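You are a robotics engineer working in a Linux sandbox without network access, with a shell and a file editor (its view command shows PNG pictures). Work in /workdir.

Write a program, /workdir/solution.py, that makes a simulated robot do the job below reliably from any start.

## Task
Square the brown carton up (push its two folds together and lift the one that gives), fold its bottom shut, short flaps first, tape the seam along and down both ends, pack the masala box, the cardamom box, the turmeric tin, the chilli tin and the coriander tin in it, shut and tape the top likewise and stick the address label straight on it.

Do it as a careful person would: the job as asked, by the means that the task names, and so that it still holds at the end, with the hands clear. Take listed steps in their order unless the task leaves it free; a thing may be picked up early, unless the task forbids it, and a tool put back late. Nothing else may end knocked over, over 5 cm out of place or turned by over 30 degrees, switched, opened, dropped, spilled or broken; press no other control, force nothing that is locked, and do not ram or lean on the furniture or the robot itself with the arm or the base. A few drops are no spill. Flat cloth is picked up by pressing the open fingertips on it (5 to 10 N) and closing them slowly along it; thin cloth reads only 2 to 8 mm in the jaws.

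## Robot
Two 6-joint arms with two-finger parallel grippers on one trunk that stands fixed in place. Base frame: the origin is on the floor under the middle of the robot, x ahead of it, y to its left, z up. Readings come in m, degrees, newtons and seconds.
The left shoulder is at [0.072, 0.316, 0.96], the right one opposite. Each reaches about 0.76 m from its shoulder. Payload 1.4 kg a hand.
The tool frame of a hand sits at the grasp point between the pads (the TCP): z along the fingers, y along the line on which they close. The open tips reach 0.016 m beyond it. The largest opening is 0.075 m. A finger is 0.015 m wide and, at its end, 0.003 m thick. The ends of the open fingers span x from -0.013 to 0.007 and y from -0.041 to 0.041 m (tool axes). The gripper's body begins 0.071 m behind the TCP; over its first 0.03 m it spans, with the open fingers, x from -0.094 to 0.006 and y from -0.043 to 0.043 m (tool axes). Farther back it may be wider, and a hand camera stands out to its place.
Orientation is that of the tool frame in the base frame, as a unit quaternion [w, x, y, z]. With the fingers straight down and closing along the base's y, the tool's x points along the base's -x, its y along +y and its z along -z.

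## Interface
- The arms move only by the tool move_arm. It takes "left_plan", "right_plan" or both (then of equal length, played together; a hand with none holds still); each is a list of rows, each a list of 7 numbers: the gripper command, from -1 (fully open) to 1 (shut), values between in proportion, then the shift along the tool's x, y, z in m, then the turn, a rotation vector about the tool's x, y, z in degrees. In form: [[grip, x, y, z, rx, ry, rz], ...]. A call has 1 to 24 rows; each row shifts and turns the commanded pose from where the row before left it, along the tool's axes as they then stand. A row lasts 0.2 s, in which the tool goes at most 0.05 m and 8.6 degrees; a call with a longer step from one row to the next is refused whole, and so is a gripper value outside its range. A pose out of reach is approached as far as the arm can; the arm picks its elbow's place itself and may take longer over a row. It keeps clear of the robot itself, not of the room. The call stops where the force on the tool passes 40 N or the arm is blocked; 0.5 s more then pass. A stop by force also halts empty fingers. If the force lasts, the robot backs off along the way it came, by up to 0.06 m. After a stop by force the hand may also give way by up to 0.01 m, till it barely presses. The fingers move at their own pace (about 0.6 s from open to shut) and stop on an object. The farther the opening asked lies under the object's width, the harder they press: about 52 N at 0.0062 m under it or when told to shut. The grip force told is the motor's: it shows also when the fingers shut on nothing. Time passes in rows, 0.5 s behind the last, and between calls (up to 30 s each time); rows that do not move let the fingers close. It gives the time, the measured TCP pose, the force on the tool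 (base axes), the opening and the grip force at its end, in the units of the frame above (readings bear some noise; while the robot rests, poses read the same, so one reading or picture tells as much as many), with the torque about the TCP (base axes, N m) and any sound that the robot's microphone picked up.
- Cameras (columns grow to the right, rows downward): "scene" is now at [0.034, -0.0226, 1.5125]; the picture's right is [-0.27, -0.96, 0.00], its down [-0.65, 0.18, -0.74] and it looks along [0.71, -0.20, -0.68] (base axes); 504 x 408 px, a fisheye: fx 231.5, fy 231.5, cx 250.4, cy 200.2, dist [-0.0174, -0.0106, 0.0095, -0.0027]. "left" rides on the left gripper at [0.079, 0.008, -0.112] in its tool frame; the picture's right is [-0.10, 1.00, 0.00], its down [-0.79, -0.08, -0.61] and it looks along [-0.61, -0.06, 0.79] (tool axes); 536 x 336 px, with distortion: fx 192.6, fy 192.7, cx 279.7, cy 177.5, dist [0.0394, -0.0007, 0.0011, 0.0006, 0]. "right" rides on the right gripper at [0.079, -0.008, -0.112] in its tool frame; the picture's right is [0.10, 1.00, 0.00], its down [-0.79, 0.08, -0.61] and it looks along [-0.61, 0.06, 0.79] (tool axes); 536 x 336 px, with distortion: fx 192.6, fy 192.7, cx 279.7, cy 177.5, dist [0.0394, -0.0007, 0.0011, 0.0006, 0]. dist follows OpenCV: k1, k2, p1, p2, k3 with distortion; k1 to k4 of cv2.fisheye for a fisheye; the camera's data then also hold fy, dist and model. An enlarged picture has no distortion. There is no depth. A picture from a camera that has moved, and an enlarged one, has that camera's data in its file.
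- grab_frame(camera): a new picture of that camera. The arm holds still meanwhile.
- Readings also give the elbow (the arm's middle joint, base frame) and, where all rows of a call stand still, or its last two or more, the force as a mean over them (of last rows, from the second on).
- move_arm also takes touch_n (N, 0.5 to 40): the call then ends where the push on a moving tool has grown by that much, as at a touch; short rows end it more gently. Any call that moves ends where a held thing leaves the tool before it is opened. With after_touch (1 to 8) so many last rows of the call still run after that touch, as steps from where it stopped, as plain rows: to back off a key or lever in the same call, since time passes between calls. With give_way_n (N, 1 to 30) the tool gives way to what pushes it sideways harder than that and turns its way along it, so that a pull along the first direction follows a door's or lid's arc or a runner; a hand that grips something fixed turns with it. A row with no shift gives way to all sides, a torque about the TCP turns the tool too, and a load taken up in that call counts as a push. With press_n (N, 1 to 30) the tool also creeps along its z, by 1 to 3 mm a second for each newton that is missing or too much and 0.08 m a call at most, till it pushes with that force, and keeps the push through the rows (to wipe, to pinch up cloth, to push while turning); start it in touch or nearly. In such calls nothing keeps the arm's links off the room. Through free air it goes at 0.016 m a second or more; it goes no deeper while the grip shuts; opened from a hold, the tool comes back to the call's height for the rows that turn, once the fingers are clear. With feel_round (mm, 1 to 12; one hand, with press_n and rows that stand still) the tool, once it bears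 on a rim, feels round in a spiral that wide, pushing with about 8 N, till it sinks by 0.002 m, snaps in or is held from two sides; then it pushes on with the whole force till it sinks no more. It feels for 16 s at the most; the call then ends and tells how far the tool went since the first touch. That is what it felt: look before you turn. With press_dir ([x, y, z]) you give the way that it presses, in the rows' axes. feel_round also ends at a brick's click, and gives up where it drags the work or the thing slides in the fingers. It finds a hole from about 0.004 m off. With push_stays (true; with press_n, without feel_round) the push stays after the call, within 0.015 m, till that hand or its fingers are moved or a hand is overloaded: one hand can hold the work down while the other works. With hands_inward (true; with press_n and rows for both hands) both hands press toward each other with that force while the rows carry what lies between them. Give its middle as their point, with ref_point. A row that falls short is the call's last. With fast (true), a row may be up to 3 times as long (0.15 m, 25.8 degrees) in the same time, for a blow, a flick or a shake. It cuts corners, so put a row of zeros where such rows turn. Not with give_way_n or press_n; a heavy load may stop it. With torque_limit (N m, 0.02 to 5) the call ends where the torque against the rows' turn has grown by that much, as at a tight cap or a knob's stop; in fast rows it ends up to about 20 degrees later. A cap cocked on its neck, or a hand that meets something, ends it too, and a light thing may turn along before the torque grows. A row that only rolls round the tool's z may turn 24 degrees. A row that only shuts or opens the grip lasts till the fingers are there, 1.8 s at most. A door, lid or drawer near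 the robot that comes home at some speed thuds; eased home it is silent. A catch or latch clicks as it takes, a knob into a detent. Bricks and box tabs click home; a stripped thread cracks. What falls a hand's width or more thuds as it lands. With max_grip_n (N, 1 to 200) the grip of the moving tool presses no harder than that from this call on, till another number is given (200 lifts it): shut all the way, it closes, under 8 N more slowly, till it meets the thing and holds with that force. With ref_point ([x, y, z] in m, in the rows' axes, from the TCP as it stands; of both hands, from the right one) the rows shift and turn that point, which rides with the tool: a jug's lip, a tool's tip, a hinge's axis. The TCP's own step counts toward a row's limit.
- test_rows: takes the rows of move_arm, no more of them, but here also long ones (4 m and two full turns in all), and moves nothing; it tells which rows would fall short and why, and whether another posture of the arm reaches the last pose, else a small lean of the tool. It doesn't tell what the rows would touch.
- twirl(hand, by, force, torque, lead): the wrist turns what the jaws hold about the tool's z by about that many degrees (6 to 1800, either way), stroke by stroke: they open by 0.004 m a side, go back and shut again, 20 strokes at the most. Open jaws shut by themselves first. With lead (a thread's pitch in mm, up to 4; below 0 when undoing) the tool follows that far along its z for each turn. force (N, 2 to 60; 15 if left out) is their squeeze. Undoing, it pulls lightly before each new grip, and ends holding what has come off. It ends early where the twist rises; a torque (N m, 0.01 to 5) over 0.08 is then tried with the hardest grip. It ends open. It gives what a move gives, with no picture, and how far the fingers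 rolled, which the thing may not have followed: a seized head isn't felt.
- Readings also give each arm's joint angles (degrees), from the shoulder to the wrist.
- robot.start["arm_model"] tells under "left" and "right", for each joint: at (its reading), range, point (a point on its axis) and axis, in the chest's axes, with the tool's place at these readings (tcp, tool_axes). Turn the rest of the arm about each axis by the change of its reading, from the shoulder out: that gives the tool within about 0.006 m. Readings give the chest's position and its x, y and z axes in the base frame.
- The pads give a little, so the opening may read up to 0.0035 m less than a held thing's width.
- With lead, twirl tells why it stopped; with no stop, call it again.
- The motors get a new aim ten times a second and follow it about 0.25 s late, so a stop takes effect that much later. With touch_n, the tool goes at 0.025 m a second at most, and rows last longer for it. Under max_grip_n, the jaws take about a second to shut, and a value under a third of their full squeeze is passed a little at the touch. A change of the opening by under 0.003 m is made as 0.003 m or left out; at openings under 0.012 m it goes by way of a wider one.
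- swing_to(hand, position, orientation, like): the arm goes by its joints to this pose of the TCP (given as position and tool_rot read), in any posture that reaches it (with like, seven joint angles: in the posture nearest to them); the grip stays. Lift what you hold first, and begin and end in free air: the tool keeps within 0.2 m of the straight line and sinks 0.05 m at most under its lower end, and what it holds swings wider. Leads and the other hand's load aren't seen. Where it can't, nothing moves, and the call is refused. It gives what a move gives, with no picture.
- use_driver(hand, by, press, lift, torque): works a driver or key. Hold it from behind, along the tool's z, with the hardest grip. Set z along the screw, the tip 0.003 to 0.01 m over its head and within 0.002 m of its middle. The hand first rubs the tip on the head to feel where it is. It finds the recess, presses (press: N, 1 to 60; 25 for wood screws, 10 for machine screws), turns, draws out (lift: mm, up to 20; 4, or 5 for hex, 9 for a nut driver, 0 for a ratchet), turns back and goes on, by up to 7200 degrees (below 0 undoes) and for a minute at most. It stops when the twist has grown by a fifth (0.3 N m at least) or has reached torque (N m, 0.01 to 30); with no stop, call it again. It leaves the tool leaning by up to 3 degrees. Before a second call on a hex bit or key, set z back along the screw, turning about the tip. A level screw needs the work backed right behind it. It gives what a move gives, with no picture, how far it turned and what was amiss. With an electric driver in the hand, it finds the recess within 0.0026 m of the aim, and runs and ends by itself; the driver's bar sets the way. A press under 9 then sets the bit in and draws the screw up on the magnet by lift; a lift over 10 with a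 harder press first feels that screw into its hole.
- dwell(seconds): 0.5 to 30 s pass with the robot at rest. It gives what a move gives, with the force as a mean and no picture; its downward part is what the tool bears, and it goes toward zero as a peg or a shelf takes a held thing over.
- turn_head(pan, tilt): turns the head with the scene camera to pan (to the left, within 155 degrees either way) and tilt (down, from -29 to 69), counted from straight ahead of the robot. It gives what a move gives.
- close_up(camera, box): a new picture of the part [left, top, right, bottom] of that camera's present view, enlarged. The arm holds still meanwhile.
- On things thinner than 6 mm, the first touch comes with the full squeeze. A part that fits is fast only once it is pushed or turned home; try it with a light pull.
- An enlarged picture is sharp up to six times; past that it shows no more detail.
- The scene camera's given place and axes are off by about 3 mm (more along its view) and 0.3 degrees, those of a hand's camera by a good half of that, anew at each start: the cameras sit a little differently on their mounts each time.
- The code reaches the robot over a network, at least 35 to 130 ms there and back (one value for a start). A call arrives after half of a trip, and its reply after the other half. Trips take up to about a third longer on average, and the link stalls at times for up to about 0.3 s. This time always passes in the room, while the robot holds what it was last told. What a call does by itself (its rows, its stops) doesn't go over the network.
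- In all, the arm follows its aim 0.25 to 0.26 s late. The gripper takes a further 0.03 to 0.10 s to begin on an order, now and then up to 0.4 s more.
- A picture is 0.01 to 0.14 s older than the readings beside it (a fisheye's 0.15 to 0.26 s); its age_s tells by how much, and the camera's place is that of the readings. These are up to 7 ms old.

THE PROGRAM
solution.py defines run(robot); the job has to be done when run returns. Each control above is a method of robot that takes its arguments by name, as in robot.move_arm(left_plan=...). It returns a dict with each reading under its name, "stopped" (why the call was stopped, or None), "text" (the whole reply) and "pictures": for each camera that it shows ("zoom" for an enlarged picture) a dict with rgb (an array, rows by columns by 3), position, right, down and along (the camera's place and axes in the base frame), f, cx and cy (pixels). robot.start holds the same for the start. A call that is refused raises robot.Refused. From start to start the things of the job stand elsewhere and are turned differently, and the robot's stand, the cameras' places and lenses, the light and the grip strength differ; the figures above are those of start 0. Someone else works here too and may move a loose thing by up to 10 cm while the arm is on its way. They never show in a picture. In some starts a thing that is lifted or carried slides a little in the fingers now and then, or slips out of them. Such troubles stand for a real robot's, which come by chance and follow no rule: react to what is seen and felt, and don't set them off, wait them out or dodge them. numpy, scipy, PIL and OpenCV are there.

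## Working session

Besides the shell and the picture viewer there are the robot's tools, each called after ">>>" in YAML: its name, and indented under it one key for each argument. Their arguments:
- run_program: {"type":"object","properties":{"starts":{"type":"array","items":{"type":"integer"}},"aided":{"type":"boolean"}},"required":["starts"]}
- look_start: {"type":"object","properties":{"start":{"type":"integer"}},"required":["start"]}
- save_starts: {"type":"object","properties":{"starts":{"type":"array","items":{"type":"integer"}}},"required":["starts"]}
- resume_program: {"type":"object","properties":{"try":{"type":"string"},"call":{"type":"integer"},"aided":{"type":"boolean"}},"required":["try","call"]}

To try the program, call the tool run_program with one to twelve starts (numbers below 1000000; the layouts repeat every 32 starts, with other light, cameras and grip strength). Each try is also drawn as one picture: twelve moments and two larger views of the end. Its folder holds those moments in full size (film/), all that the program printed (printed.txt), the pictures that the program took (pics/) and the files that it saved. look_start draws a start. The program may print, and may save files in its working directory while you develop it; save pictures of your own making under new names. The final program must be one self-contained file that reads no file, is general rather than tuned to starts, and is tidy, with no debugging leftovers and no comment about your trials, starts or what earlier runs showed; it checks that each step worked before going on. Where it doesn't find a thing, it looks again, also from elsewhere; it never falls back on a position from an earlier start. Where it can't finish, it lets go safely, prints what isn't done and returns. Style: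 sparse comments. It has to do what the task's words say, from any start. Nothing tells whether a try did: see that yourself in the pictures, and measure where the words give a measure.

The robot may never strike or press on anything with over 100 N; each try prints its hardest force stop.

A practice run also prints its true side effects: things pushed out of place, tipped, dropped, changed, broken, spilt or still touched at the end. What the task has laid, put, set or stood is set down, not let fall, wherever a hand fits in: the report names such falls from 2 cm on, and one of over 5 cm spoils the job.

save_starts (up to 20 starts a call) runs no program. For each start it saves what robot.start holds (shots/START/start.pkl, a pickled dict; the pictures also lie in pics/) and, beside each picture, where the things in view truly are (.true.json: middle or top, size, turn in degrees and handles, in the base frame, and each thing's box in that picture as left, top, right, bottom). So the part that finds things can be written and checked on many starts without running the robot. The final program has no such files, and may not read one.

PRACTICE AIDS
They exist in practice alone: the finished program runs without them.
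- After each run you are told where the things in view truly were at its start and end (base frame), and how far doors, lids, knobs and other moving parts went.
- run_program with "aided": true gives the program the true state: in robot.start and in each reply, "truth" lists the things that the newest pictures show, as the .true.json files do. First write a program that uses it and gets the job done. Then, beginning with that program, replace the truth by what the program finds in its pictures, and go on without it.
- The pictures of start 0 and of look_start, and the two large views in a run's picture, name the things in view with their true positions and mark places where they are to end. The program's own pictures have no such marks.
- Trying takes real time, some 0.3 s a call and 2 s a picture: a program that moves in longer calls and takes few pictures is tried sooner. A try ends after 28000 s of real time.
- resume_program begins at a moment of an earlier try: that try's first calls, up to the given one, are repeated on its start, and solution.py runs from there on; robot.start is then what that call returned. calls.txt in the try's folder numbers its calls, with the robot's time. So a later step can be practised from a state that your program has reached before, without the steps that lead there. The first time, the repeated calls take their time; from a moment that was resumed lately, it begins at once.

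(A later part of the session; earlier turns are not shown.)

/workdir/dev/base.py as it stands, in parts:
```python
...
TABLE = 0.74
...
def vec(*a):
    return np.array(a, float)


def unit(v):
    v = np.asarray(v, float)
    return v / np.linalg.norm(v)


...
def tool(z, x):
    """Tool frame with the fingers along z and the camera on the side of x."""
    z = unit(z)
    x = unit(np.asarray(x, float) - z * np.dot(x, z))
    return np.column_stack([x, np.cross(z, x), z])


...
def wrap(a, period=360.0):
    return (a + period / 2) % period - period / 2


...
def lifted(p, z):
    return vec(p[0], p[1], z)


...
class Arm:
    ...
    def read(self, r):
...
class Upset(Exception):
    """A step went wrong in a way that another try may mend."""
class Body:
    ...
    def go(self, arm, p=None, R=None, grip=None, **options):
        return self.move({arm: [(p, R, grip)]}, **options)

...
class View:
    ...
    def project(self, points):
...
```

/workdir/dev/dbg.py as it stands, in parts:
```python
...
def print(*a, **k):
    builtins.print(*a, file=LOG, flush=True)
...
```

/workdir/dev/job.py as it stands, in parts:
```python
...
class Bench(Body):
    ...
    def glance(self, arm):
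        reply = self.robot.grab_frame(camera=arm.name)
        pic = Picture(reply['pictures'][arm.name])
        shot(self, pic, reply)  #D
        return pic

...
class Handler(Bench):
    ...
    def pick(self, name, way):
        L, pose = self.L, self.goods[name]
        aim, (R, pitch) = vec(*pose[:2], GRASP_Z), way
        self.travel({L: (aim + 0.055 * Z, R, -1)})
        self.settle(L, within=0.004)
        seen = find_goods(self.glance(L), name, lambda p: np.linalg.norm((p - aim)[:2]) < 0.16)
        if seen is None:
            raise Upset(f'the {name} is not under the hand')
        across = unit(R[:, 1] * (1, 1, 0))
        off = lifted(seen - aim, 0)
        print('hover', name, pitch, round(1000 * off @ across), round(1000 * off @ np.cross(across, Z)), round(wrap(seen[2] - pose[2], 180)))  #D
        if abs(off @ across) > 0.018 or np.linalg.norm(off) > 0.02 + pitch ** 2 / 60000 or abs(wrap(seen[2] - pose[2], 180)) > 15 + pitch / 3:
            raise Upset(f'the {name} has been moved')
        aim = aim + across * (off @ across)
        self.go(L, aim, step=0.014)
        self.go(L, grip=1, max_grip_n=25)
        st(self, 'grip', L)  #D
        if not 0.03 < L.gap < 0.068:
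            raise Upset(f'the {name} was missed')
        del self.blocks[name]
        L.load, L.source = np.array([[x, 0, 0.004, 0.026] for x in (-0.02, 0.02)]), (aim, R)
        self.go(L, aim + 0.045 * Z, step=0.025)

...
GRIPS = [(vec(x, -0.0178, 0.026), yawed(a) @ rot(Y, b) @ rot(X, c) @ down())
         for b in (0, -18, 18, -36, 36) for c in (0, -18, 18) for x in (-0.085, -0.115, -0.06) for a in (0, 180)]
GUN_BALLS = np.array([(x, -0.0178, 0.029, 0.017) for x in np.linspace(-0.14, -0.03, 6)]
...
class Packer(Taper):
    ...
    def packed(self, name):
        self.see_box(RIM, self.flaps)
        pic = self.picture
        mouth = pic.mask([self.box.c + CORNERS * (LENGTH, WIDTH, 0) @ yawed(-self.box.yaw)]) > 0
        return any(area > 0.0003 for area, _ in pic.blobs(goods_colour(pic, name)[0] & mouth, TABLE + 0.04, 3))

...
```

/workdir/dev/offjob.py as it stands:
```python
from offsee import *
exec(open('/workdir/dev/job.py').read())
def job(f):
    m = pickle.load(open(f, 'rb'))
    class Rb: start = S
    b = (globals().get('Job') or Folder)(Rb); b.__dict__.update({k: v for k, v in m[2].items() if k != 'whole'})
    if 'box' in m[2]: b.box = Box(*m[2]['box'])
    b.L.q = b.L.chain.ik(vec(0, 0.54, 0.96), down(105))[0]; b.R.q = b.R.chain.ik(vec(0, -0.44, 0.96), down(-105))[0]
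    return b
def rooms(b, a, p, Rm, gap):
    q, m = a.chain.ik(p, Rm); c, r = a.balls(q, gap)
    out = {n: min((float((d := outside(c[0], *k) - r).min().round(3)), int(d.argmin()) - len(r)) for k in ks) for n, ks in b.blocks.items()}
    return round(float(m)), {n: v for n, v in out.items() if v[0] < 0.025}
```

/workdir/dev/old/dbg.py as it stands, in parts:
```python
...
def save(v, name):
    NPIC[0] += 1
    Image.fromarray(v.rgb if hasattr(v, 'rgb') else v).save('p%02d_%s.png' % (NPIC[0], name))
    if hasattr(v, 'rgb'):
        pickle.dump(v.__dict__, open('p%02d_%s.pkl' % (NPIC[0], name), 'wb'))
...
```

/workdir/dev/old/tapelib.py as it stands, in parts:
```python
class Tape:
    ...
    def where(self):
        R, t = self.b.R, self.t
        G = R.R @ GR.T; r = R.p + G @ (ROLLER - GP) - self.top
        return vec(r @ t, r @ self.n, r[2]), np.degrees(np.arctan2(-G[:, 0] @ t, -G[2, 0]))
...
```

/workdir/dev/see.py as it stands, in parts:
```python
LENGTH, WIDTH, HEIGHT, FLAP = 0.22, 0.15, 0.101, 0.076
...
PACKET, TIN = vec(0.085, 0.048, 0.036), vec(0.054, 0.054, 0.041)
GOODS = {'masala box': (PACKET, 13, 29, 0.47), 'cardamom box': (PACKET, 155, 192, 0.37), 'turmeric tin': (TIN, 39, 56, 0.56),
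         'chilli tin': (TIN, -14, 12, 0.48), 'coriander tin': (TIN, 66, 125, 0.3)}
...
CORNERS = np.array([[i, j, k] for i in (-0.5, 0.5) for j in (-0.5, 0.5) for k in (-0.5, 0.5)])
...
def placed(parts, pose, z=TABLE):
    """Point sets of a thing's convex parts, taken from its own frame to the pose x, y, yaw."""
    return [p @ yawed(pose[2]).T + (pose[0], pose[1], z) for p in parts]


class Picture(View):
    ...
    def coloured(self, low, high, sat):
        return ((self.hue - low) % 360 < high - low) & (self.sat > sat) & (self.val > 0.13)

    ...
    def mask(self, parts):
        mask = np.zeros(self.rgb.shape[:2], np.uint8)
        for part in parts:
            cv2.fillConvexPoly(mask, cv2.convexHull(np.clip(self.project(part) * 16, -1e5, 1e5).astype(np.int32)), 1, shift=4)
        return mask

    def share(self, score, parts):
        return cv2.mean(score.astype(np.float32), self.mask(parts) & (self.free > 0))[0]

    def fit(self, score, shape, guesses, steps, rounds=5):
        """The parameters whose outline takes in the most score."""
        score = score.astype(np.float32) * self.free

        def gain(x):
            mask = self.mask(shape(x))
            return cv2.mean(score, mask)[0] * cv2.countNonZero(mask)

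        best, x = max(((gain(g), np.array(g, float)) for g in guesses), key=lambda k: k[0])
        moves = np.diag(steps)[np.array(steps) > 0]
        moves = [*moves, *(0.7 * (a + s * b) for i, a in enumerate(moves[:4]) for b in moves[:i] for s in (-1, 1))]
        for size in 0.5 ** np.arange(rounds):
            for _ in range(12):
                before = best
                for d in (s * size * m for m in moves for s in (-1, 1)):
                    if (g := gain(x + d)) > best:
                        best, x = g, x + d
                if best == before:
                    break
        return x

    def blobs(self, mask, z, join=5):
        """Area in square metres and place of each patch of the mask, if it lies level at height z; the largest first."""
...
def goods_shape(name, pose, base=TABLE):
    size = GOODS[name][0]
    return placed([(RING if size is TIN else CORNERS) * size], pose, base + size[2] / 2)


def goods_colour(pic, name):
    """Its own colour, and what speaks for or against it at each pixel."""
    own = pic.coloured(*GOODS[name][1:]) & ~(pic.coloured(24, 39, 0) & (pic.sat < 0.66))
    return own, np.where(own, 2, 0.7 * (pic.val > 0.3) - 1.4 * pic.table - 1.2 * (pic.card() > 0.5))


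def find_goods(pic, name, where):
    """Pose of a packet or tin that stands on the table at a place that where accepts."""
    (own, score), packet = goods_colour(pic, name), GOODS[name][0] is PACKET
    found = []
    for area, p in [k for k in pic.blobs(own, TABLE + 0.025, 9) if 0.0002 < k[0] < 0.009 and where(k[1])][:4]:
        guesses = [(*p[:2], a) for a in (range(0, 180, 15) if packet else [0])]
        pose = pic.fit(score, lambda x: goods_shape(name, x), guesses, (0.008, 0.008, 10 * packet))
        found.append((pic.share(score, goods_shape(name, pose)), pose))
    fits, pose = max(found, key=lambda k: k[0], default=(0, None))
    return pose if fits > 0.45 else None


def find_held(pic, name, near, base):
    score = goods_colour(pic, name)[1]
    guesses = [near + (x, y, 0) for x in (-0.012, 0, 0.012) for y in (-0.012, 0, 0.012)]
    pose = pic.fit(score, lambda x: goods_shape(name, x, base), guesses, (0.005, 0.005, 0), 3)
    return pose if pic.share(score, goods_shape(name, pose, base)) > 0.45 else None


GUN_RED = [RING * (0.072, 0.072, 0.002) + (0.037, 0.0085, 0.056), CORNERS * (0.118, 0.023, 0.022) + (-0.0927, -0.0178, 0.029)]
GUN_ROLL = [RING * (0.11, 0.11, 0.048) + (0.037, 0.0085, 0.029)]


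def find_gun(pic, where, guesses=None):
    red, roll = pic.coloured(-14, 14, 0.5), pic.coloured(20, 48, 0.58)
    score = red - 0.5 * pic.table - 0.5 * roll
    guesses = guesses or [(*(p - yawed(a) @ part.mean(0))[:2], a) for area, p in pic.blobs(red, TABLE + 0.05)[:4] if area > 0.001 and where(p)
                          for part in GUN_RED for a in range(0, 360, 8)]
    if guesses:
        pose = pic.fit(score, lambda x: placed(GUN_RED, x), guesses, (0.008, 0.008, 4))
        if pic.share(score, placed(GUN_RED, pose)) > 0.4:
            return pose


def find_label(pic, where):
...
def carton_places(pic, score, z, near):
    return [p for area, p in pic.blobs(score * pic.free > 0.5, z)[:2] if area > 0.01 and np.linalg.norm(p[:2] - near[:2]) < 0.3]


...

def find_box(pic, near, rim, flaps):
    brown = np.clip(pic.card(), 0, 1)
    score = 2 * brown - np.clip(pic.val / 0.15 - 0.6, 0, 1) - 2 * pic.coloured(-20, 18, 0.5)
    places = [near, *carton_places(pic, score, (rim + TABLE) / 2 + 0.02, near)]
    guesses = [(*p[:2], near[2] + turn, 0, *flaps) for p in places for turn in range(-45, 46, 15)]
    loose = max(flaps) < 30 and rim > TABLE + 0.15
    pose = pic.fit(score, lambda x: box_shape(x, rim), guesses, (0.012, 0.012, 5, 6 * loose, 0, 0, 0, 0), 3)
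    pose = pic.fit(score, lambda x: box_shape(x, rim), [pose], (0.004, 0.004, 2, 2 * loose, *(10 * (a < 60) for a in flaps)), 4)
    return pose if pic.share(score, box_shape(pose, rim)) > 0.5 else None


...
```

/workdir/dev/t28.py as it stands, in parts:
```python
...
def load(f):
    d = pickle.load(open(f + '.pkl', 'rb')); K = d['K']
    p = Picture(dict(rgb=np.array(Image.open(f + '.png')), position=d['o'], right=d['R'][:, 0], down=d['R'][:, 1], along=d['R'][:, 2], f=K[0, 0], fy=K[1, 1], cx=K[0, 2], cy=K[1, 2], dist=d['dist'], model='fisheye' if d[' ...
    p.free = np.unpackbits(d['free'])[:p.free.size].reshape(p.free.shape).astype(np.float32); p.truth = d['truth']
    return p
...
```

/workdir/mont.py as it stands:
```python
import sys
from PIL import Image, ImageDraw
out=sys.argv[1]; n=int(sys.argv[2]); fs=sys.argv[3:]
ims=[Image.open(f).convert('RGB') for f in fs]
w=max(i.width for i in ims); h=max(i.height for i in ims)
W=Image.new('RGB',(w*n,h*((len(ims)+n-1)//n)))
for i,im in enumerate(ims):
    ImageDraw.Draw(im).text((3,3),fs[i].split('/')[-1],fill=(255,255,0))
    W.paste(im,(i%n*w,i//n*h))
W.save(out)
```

```bash
cd /workdir; ls runs/087_start64/p*.png | head -8 | tr '\n' ' '; ls runs/087_start67/p*.png | head -12 | tr '\n' ' '; python3 mont.py /tmp/m.png 3 runs/087_start64/p002_*.png $(ls runs/087_start64/p*_pick.png | head -1) $(ls runs/087_start65/p*_see_tools.png | sed -n 2p) $(ls runs/087_start67/p*_pick.png | sed -n 2p) $(ls runs/087_start67/p*_see_goods.png | sed -n 2p) $(ls runs/087_start65/p*_take_gun.png | head -1)
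```

```text
runs/087_start64/p001_stages.png runs/087_start64/p002_see_goods.png runs/087_start64/p003_see_tools.png runs/087_start64/p004_see_flat.png runs/087_start64/p005_see_flat.png runs/087_start64/p006_pick.png runs/087_start64/p007_see_goods.png runs/087_start64/p008_pick.png runs/087_start67/p001_stages.png runs/087_start67/p002_see_goods.png runs/087_start67/p003_see_goods.png runs/087_start67/p004_see_tools.png runs/087_start67/p005_see_flat.png runs/087_start67/p006_see_flat.png runs/087_start67/p007_pick.png runs/087_start67/p008_pick.png runs/087_start67/p009_see_goods.png runs/087_start67/p010_pick.png runs/087_start67/p011_see_goods.png runs/087_start67/p012_pick.png 
```

View /tmp/m.png

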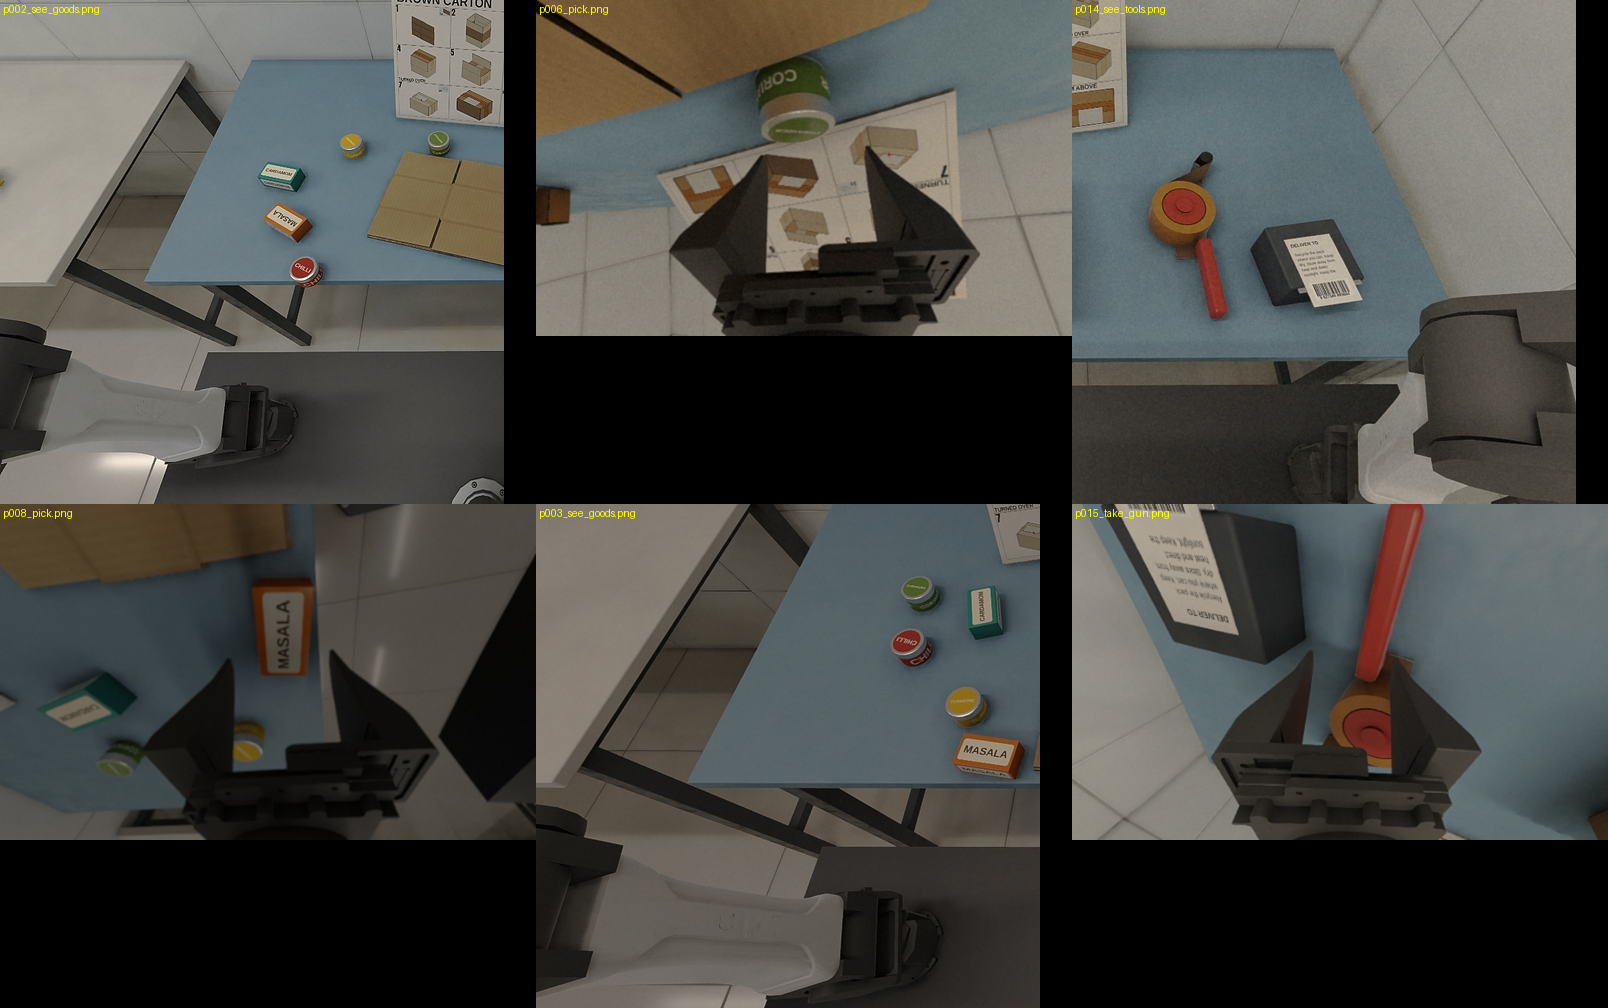

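```bash
cd /workdir/dev; cat > t40.py <<'E'
from t28 import *
import collections
rows = collections.defaultdict(list)
for f in sorted(glob.glob('/workdir/runs/*/p*.pkl')):
    kind = f.split('/')[-1][5:-4]
    if kind not in ('see_goods', 'pick', 'pack_one', 'sight_held'): continue
    try: pic = load(f[:-4])
    except Exception: continue
    t = [t for t in pic.truth or [] if t['name'] == 'masala box']
    if not t: continue
    t = t[0]; c = t['centre']
    m = (pic.mask(goods_shape('masala box', (c[0], c[1], t['yaw']), c[2] - 0.018)) > 0) & pic.coloured(5, 36, 0.42)
    if m.sum() < 150: continue
    card = pic.coloured(15, 50, 0.3) & ~(cv2.dilate(m.astype(np.uint8), np.ones((25, 25), np.uint8)) > 0) & (pic.hue < 36)
    rows[f.split('/')[-2].split('_')[1], 'hand' if kind == 'pick' else 'head'].append(np.r_[np.percentile(pic.hue[m], (10, 50, 90)), 100 * np.percentile(pic.sat[m], (10, 50, 90)),
      (np.r_[np.percentile(pic.hue[card], (2, 10)), 100 * np.percentile(pic.sat[card], (50, 90, 98))] if card.sum() > 300 else np.full(5, np.nan))])
for k, v in sorted(rows.items(), key=lambda k: k[0][::-1]): print(k, len(v), np.nanmedian(v, 0).round())
E
python3 t40.py 2>/dev/null
```

```text
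('start28', 'hand') 1 [16. 19. 27. 56. 81. 85. 24. 26. 46. 56. 79.]
('start34', 'hand') 12 [19. 26. 29. 54. 77. 85. 26. 31. 42. 46. 68.]
('start41', 'hand') 8 [18. 25. 27. 55. 76. 85. 29. 31. 42. 44. 52.]
('start53', 'hand') 5 [13. 18. 26. 47. 65. 72. 25. 29. 40. 47. 68.]
('start56', 'hand') 3 [18. 21. 28. 59. 80. 92. 22. 25. 55. 59. 64.]
('start65', 'hand') 1 [17. 23. 26. 45. 65. 73. 26. 31. 41. 47. 65.]
('start66', 'hand') 1 [19. 27. 30. 54. 76. 94. 25. 28. 41. 51. 68.]
('start67', 'hand') 12 [16. 20. 24. 50. 78. 86. 24. 28. 49. 67. 82.]
('start28', 'head') 1 [18. 23. 26. 49. 70. 83. 27. 30. 45. 47. 55.]
('start32', 'head') 7 [18. 24. 26. 49. 67. 84. 26. 28. 42. 46. 61.]
('start34', 'head') 5 [18. 25. 27. 48. 66. 76. 27. 29. 40. 46. 63.]
('start41', 'head') 4 [20. 25. 27. 47. 59. 69. 27. 30. 41. 43. 54.]
('start53', 'head') 8 [18. 23. 25. 45. 59. 68. 26. 29. 39. 42. 59.]
('start56', 'head') 22 [19. 23. 27. 49. 69. 87. 27. 28. 43. 53. 59.]
('start64', 'head') 16 [19. 25. 27. 49. 69. 83. 26. 28. 42. 44. 59.]
('start65', 'head') 3 [20. 25. 27. 46. 59. 71. 26. 27. 43. 55. 66.]
('start66', 'head') 3 [17. 24. 26. 48. 70. 78. 26. 30. 43. 45. 57.]
('start67', 'head') 15 [18. 25. 26. 47. 68. 87. 26. 29. 46. 49. 66.]
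```

```bash
cd /workdir/dev; python3 - <<'E'
s=open('see.py').read()
a=s.index("def goods_colour"); b=s.index("GUN_RED =")
s=s[:a]+'''def goods_colour(pic, name):
    """Where its colour shows, where that cannot be shaded cardboard, and what speaks for or against it at each pixel."""
    own = pic.coloured(*GOODS[name][1:])
    sure = own & ~(pic.coloured(24, 39, 0) & (pic.sat < 0.66))
    return own, sure, np.where(own, 1 + sure, 0.7 * (pic.val > 0.3) - 1.4 * pic.table - 1.2 * (pic.card() > 0.5))


def find_goods(pic, name, where):
    """Pose of a packet or tin that stands on the table at a place that where accepts."""
    (own, _, score), packet = goods_colour(pic, name), GOODS[name][0] is PACKET
    found = []
    for area, p in [k for k in pic.blobs(own, TABLE + 0.025, 9) if 0.0002 < k[0] < 0.009 and where(k[1])][:4]:
        guesses = [(*p[:2], a) for a in (range(0, 180, 15) if packet else [0])]
        pose = pic.fit(score, lambda x: goods_shape(name, x), guesses, (0.008, 0.008, 10 * packet))
        found.append((pic.share(score, goods_shape(name, pose)), pose))
    fits, pose = max(found, key=lambda k: k[0], default=(0, None))
    return pose if fits > 0.45 else None


def find_goods_near(pic, name, pose, base=TABLE):
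    """How far it is from where it should be, across the line of sight, and how far it is turned."""
    score = goods_colour(pic, name)[2]
    across = tool(lifted(pose, base + 0.02) - pic.o, pic.R[:, 0])[:, :2]

    def shape(x):
        return [goods_shape(name, pose + (0, 0, x[2]), base)[0] + across @ x[:2]]

    x = pic.fit(score, shape, [(a, b, 0) for a in (-0.015, 0, 0.015) for b in (-0.015, 0, 0.015)], (0.006, 0.006, 6 * (GOODS[name][0] is PACKET)), 4)
    if DEBUG: print(name, x.round(3), round(pic.share(score, shape(x)), 2))  #D
    return (across @ x[:2], x[2]) if pic.share(score, shape(x)) > 0.45 else None


def find_held(pic, name, near, base):
    score = goods_colour(pic, name)[2]
    guesses = [near + (x, y, 0) for x in (-0.012, 0, 0.012) for y in (-0.012, 0, 0.012)]
    pose = pic.fit(score, lambda x: goods_shape(name, x, base), guesses, (0.005, 0.005, 0), 3)
    return pose if pic.share(score, goods_shape(name, pose, base)) > 0.45 else None


DEBUG = False  #D
'''+s[b:]
s=s.replace('''    def share(self, score, parts):
''','''    def total(self, score, parts):
        mask = self.mask(parts)
        return cv2.mean(score, mask)[0] * cv2.countNonZero(mask)

    def share(self, score, parts):
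''')
s=s.replace('''
        def gain(x):
            mask = self.mask(shape(x))
            return cv2.mean(score, mask)[0] * cv2.countNonZero(mask)

        best, x = max(((gain(g), np.array''','''        best, x = max(((self.total(score, shape(g)), np.array''')
s=s.replace("if (g := gain(x + d)) > best:","if (g := self.total(score, shape(x + d))) > best:")
s=s.replace('''def find_box(pic, near, rim, flaps):
    brown = np.clip(pic.card(), 0, 1)
    score = 2 * brown - np.clip(pic.val / 0.15 - 0.6, 0, 1) - 2 * pic.coloured(-20, 18, 0.5)
''','''def carton_score(pic):
    return (2 * np.clip(pic.card(), 0, 1) - np.clip(pic.val / 0.15 - 0.6, 0, 1) - 2 * pic.coloured(-20, 18, 0.5)).astype(np.float32)


def upended_shape(pose):
    """The carton on its end, open toward the robot."""
    return placed([CORNERS * (FLAP + HEIGHT, WIDTH + 0.004, LENGTH + 0.004)], pose, TABLE + LENGTH / 2)


def find_upended(pic, near):
    score = carton_score(pic)
    guesses = [(*p[:2], near[2] + turn) for p in (near, *carton_places(pic, score, TABLE + 0.15, near)) for turn in range(-40, 41, 10)]
    pose = pic.fit(score, upended_shape, guesses, (0.012, 0.012, 5))
    return pose if pic.share(score, upended_shape(pose)) > 0.5 else None


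def find_box(pic, near, rim, flaps, span=45):
    score = carton_score(pic)
''')
s=s.replace("for turn in range(-45, 46, 15)]\n    loose","for turn in range(-span, span + 1, 15)]\n    loose")
open('see.py','w').write(s)

s=open('job.py').read()
a=s.index("        seen = find_goods(self.glance(L)"); b=s.index("        self.go(L, aim, step=0.014)")
s=s[:a]+'''        off, turned = find_goods_near(self.glance(L), name, pose) or (Z, 0)
        across = unit(R[:, 1] * (1, 1, 0))
        print('hover', name, pitch, round(1000 * off @ across), round(1000 * np.linalg.norm(off)), round(turned))  #D
        if abs(off @ across) > 0.02 or np.linalg.norm(off) > 0.025 or abs(turned) > 15 + pitch / 3:
            raise Upset(f'the {name} has been moved')
        aim = aim + across * (off @ across)
'''+s[b:]
s=s.replace("goods_colour(pic, name)[0] & mouth","goods_colour(pic, name)[1] & mouth")
s=s.replace("for x in (-0.085, -0.115, -0.06) for a","for x in (-0.085, -0.11) for a")
open('job.py','w').write(s)
E
cat > t41.py <<'E'
from t28 import *
import sys
bad = n = 0
for f in sorted(glob.glob('/workdir/runs/*/p*.pkl')):
    kind = f.split('/')[-1][5:-4]
    if kind not in sys.argv[1:]: continue
    try: pic = load(f[:-4])
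    except Exception: continue
    if '087_start6' in f and int(f.split('/')[-1][1:4]) > 9: continue
    ts = [t for t in pic.truth or [] if t['name'] in GOODS]
    if kind == 'pick':
        ts = sorted(ts, key=lambda t: np.linalg.norm(np.array(t['centre']) - pic.o - 0.17 * pic.R[:, 2]))[:1]
    if kind in ('pack_one', 'sight_held'): ts = [t for t in ts if t['centre'][2] > 0.8]
    for t in ts:
        c, name = np.array(t['centre']), t['name']; n += 1
        if kind == 'see_goods':
            u = pic.project(c)
            if c[2] > 0.763 or not (15 < u.min() and u.max() < 490): continue
            p = find_goods(pic, name, lambda p: np.linalg.norm(p[:2] - c[:2]) < 0.25 and p[0] > 0.2)
            e = None if p is None else (1000 * (p[:2] - c[:2])).round()
            if e is None or abs(e).max() > 6 or 'box' in name and abs(wrap(p[2] - t['yaw'], 180)) > 7: print(f[14:], name, e, p is not None and round(wrap(p[2] - t['yaw'], 180)))
        elif kind == 'pick':
            r = find_goods_near(pic, name, vec(*c[:2], t['yaw']))
            print(f[14:-9], name[:4], r and ((1000 * r[0] @ pic.R).round()[:2], round(r[1])), end=' | ')
        else:
            p = find_held(pic, name, vec(c[0] + 0.006, c[1] - 0.006, t['yaw']), c[2] - 0.02); print(f[14:-4], name[:4], p is not None and (1000 * (p[:2] - c[:2])).round())
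print(n)
E
python3 t41.py see_goods > /tmp/o1 & python3 t41.py pick sight_held pack_one | cut -c1-3500; wait; cat /tmp/o1 | tail -30
```

```text
064_start28/p005 card (array([4., 3.]), -1) | 064_start28/p006 cori (array([1., 8.]), 0) | 064_start32/p005 cori (array([-7., 20.]), 0) | 064_start32/p007 cori (array([-7., 21.]), 0) | 064_start32/p009 cori (array([-6., 20.]), 0) | 064_start32/p011 cori (array([-7., 21.]), 0) | 064_start53/p005 card (array([4., 5.]), -5) | 065_start32/p005 cori (array([-6., 20.]), 0) | 066_start32/p005 cori (array([-6., 20.]), 0) | 066_start41/p005 chil (array([2., 2.]), 0) | 066_start41/p006 card (array([-1.,  2.]), -1) | 066_start41/p007 masa (array([-3.,  0.]), 0) | 066_start53/p005 card (array([4., 4.]), -5) | 066_start53/p006 turm (array([4., 1.]), 0) | 067_start34/p006 masa (array([0., 1.]), 3) | 067_start34/p008 cori (array([-2., -2.]), 0) | 067_start34/p009 masa (array([1., 0.]), 1) | 067_start34/p012 cori (array([3., 3.]), 0) | 067_start34/p014 masa (array([2., 2.]), 2) | 067_start34/p015 cori (array([4., 1.]), 0) | 067_start34/p018 chil (array([3., 3.]), 0) | 067_start41/p006 chil (array([2., 2.]), 0) | 067_start41/p007 card (array([-2.,  4.]), -1) | 067_start41/p008 masa (array([-2., -0.]), 0) | 067_start53/p006 card (array([5., 4.]), -5) | 067_start53/p007 turm (array([4., 2.]), 0) | 067_start53/p014 turm (array([7., 2.]), 0) | 067_start53/p015 card (array([6., 4.]), -5) | 068_start34/p006 masa (array([ 1., -1.]), 1) | 068_start34/p007 cori (array([-3., -1.]), 0) | 068_start34/p011 masa (array([4., 4.]), 2) | 068_start41/p006 chil (array([2., 2.]), 0) | 068_start41/p007 card (array([-1.,  3.]), 0) | 068_start41/p008 masa (array([-3., -2.]), 0) | 068_start53/p006 card (array([4., 4.]), -4) | 068_start53/p007 turm (array([4., 2.]), 0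) | 068_start53/p009 turm (array([5., 4.]), 0) | 070_start34/p006 masa (array([2., 3.]), 2) | 070_start34/p008 cori (array([-2., -2.]), 0) | 070_start34/p009 masa (array([2., 1.]), 3) | 070_start34/p015 cori (array([4., 3.]), 0) | 070_start41/p006 chil (array([1., 2.]), 0) | 070_start41/p007 card (array([-1.,  3.]), 0) | 070_start41/p008 masa (array([-3., -2.]), 0) | 070_start56/p006 turm (array([5., 1.]), 0) | 070_start56/p007 chil (array([3., 2.]), 0) | 070_start56/p008 cori (array([-5.,  9.]), 0) | 079_start56/p006 masa (array([9., 5.]), 1) | 079_start56/p007_pack_one masa [-1.  1.]
079_start56/p010 card (array([-4.,  4.]), 0) | 079_start56/p011 card (array([-0.,  5.]), 0) | 079_start56/p012_pack_one card [6. 8.]
079_start56/p015 turm (array([5., 1.]), 0) | 079_start56/p016_pack_one turm [2. 1.]
079_start56/p019 chil (array([13.,  3.]), 0) | 079_start56/p020_pack_one chil [3. 3.]
079_start56/p023 cori (array([6., 5.]), 0) | 079_start56/p024_pack_one cori [ 2. -1.]
080_start56/p002 masa (array([8., 5.]), 1) | 080_start56/p003_sight_held masa [-1. -0.]
080_start56/p006 card (array([-4.,  3.]), 0) | 080_start56/p007 card (array([0., 5.]), 1) | 080_start56/p008_sight_held card [5. 7.]
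080_start56/p011 turm (array([5., 1.]), 0) | 080_start56/p012_sight_held turm [2. 0.]
080_start56/p015 chil (array([15.,  4.]), 0) | 080_start56/p016_sight_held chil [2. 3.]
080_start56/p019 cori (array([6., 4.]), 0) | 080_start56/p022 cori (array([8., 4.]), 0) | 080_start56/p023_sight_held cori [ 3. -0.]
087_start64/p006 cori (array([-6., 19.]), 0) | 087_start64/p008 cori (array([-6., 20.]), 0) | 087_start65/p008 turm (array([6., 4.]), 0) | 087_start65/p009 cori (array([2., 5.]), 0) | 087_start66/p008 masa (array([ 1., -1.]), 0) | 087_start66/p009 cori (array([-2., -0.]), 0) | 087_start67/p007 turm (array([3., 2.]), 0) | 087_start67/p008 masa (array([ 5., -0.]), -4) | 78
064_start32/p008_see_goods.pkl turmeric tin [8. 5.] -44
064_start53/p002_see_goods.pkl masala box None False
065_start32/p002_see_goods.pkl coriander tin [9. 3.] -35
065_start53/p002_see_goods.pkl masala box None False
065_start53/p002_see_goods.pkl coriander tin None False
065_start53/p003_see_goods.pkl coriander tin None False
066_start41/p002_see_goods.pkl masala box [ 206. -110.] -34
066_start53/p002_see_goods.pkl masala box None False
067_start41/p002_see_goods.pkl masala box [ 188. -106.] -17
067_start53/p002_see_goods.pkl masala box None False
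068_start34/p002_see_goods.pkl chilli tin [3. 7.] -83
068_start41/p002_see_goods.pkl masala box [ 217. -121.] -30
068_start53/p002_see_goods.pkl masala box None False
068_start53/p008_see_goods.pkl masala box None False
070_start34/p002_see_goods.pkl chilli tin [2. 7.] -83
070_start34/p007_see_goods.pkl chilli tin [2. 7.] -83
070_start41/p002_see_goods.pkl masala box [ 195. -107.] -29
070_start56/p002_see_goods.pkl coriander tin [10.  3.] 13
079_start56/p004_see_goods.pkl turmeric tin [6. 8.] -36
080_start56/p005_see_goods.pkl turmeric tin [4. 8.] -36
080_start56/p010_see_goods.pkl turmeric tin [5. 8.] -36
087_start65/p002_see_goods.pkl masala box None False
087_start66/p002_see_goods.pkl masala box None False
087_start66/p002_see_goods.pkl chilli tin [3. 7.] -83
250
```

```bash
cd /workdir/dev; cat > t42.py <<'E'
from t28 import *
ims = []
for f in ('066_start41/p002_see_goods', '087_start66/p002_see_goods', '087_start65/p002_see_goods', '064_start53/p002_see_goods'):
    pic = load('/workdir/runs/' + f); own, sure, score = goods_colour(pic, 'masala box')
    print([(round(a * 1e4, 1), p[:2].round(2)) for a, p in pic.blobs(own, TABLE + 0.025, 9)[:5]], [(round(a * 1e4, 1), p[:2].round(2)) for a, p in pic.blobs(sure, TABLE + 0.025, 9)[:5]])
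    im = pic.rgb.copy(); im[own] = (255, 0, 255); im[sure] = (0, 255, 0); ims.append(im[:330, 150:])
Image.fromarray(np.hstack(ims)).save('/tmp/m.png')
E
python3 t42.py
```

```text
[(np.float64(17.6), array([0.56, 0.13])), (np.float64(6.8), array([0.87, 0.09])), (np.float64(2.9), array([ 0.72, -0.04]))] [(np.float64(9.9), array([0.55, 0.12]))]
[(np.float64(19.8), array([0.37, 0.43])), (np.float64(15.8), array([0.78, 0.07])), (np.float64(11.6), array([ 0.75, -0.02])), (np.float64(9.5), array([0.99, 0.24])), (np.float64(5.6), array([ 0.93, -0.05]))] [(np.float64(15.1), array([0.36, 0.42])), (np.float64(5.5), array([ 0.75, -0.02])), (np.float64(1.6), array([ 0.93, -0.05])), (np.float64(1.4), array([0.76, 0.06]))]
[(np.float64(11.3), array([0.59, 0.45])), (np.float64(9.5), array([0.72, 0.05])), (np.float64(6.3), array([ 0.73, -0.04])), (np.float64(4.9), array([ 0.91, -0.05])), (np.float64(2.0), array([0.86, 0.24]))] [(np.float64(6.1), array([0.59, 0.45])), (np.float64(3.3), array([ 0.73, -0.04]))]
[(np.float64(22.1), array([0.7 , 0.04])), (np.float64(18.1), array([0.86, 0.04])), (np.float64(15.6), array([0.49, 0.59])), (np.float64(13.7), array([0.72, 0.17])), (np.float64(8.9), array([0.89, 0.37]))] [(np.float64(12.4), array([0.49, 0.59])), (np.float64(2.9), array([0.7 , 0.08])), (np.float64(2.5), array([0.69, 0.01]))]
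```

View /tmp/m.png

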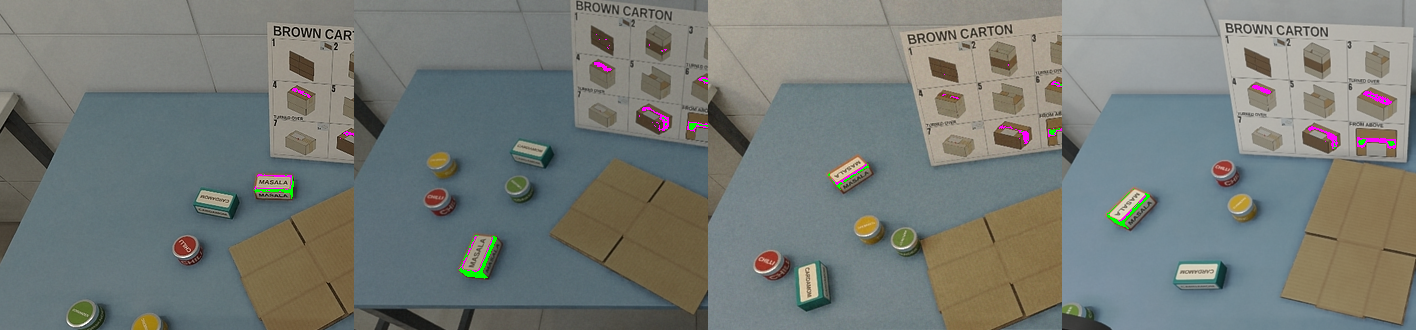

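```bash
cd /workdir/dev; python3 - <<'E'
s=open('see.py').read()
s=s.replace("np.where(own, 1 + sure, 0.7 * (pic.val > 0.3) - 1.4 * pic.table - 1.2 * (pic.card() > 0.5))","np.where(own, 1.3 + 0.7 * sure, 0.7 * (pic.val > 0.3) - 1.4 * pic.table - 1.2 * pic.coloured(29, 48, 0.3))")
open('see.py','w').write(s)
E
cat > t42.py <<'E'
from t28 import *
import collections
sh = collections.defaultdict(list)
for f in sorted(glob.glob('/workdir/runs/*/p00[2-4]_see_goods.pkl')):
    try: pic = load(f[:-4])
    except Exception: continue
    for t in pic.truth or []:
        if t['name'] in GOODS and 15 < pic.project(t['centre']).min() and pic.project(t['centre']).max() < 490:
            c = t['centre']; p = find_goods(pic, t['name'], lambda p: np.linalg.norm(p[:2] - c[:2]) < 0.1)
            sh[t['name']].append((0, f[14:30], 99) if p is None else (round(pic.share(goods_colour(pic, t['name'])[2], goods_shape(t['name'], p)), 2), f[14:30], round(1000 * np.linalg.norm(p[:2] - c[:2]))))
for k, v in sh.items(): print(k, sorted(v)[:3], np.median([x[0] for x in v]), 'err', np.percentile([x[2] for x in v], (50, 90, 100)))
E
python3 t42.py; python3 t41.py sight_held pack_one | cut -c1-100
```

```text
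masala box [(0.77, '087_start65/p002', 5), (0.85, '087_start65/p003', 4), (0.86, '065_start53/p002', 7)] 0.96 err [5.  6.2 7. ]
cardamom box [(0.81, '070_start56/p002', 5), (0.81, '079_start56/p004', 5), (0.89, '087_start66/p002', 7)] 0.97 err [3. 5. 7.]
turmeric tin [(0.59, '079_start56/p004', 2), (0.66, '070_start56/p002', 2), (0.69, '064_start32/p002', 3)] 0.83 err [3. 5. 6.]
chilli tin [(0.8, '087_start65/p002', 3), (0.81, '087_start65/p003', 4), (0.85, '066_start53/p002', 5)] 0.88 err [4. 7. 7.]
coriander tin [(0, '065_start53/p002', 99), (0, '065_start53/p003', 99), (0.52, '064_start53/p002', 6)] 0.895 err [ 4.   7.5 99. ]
079_start56/p007_pack_one masa [-1.  0.]
079_start56/p012_pack_one card [3. 4.]
079_start56/p016_pack_one turm [2. 1.]
079_start56/p020_pack_one chil [1. 2.]
079_start56/p024_pack_one cori [-0. -1.]
080_start56/p003_sight_held masa [-1.  1.]
080_start56/p008_sight_held card [4. 7.]
080_start56/p012_sight_held turm [3. 1.]
080_start56/p016_sight_held chil [-0.  2.]
080_start56/p023_sight_held cori [3. 0.]
10
```

```bash
cd /workdir/dev; cat > t43.py <<'E'
from t28 import *
ims = []
for f, name in (('065_start53/p002_see_goods', 'coriander tin'), ('064_start53/p002_see_goods', 'coriander tin'), ('079_start56/p004_see_goods', 'turmeric tin')):
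    pic = load('/workdir/runs/' + f); own, sure, score = goods_colour(pic, name)
    c = [t['centre'] for t in pic.truth if t['name'] == name][0]; u = pic.project(c).astype(int); u = np.clip(u, 40, 460)
    cut = np.s_[u[1] - 40:u[1] + 40, u[0] - 40:u[0] + 40]
    ims += [pic.rgb[cut], np.repeat(np.clip((score[cut] * pic.free[cut] + 1.5) * 70, 0, 255).astype(np.uint8)[..., None], 3, 2)]
Image.fromarray(np.hstack(ims)).resize((1440, 240), Image.NEAREST).save('/tmp/m.png')
E
python3 t43.py
```

```text
(no output)
```

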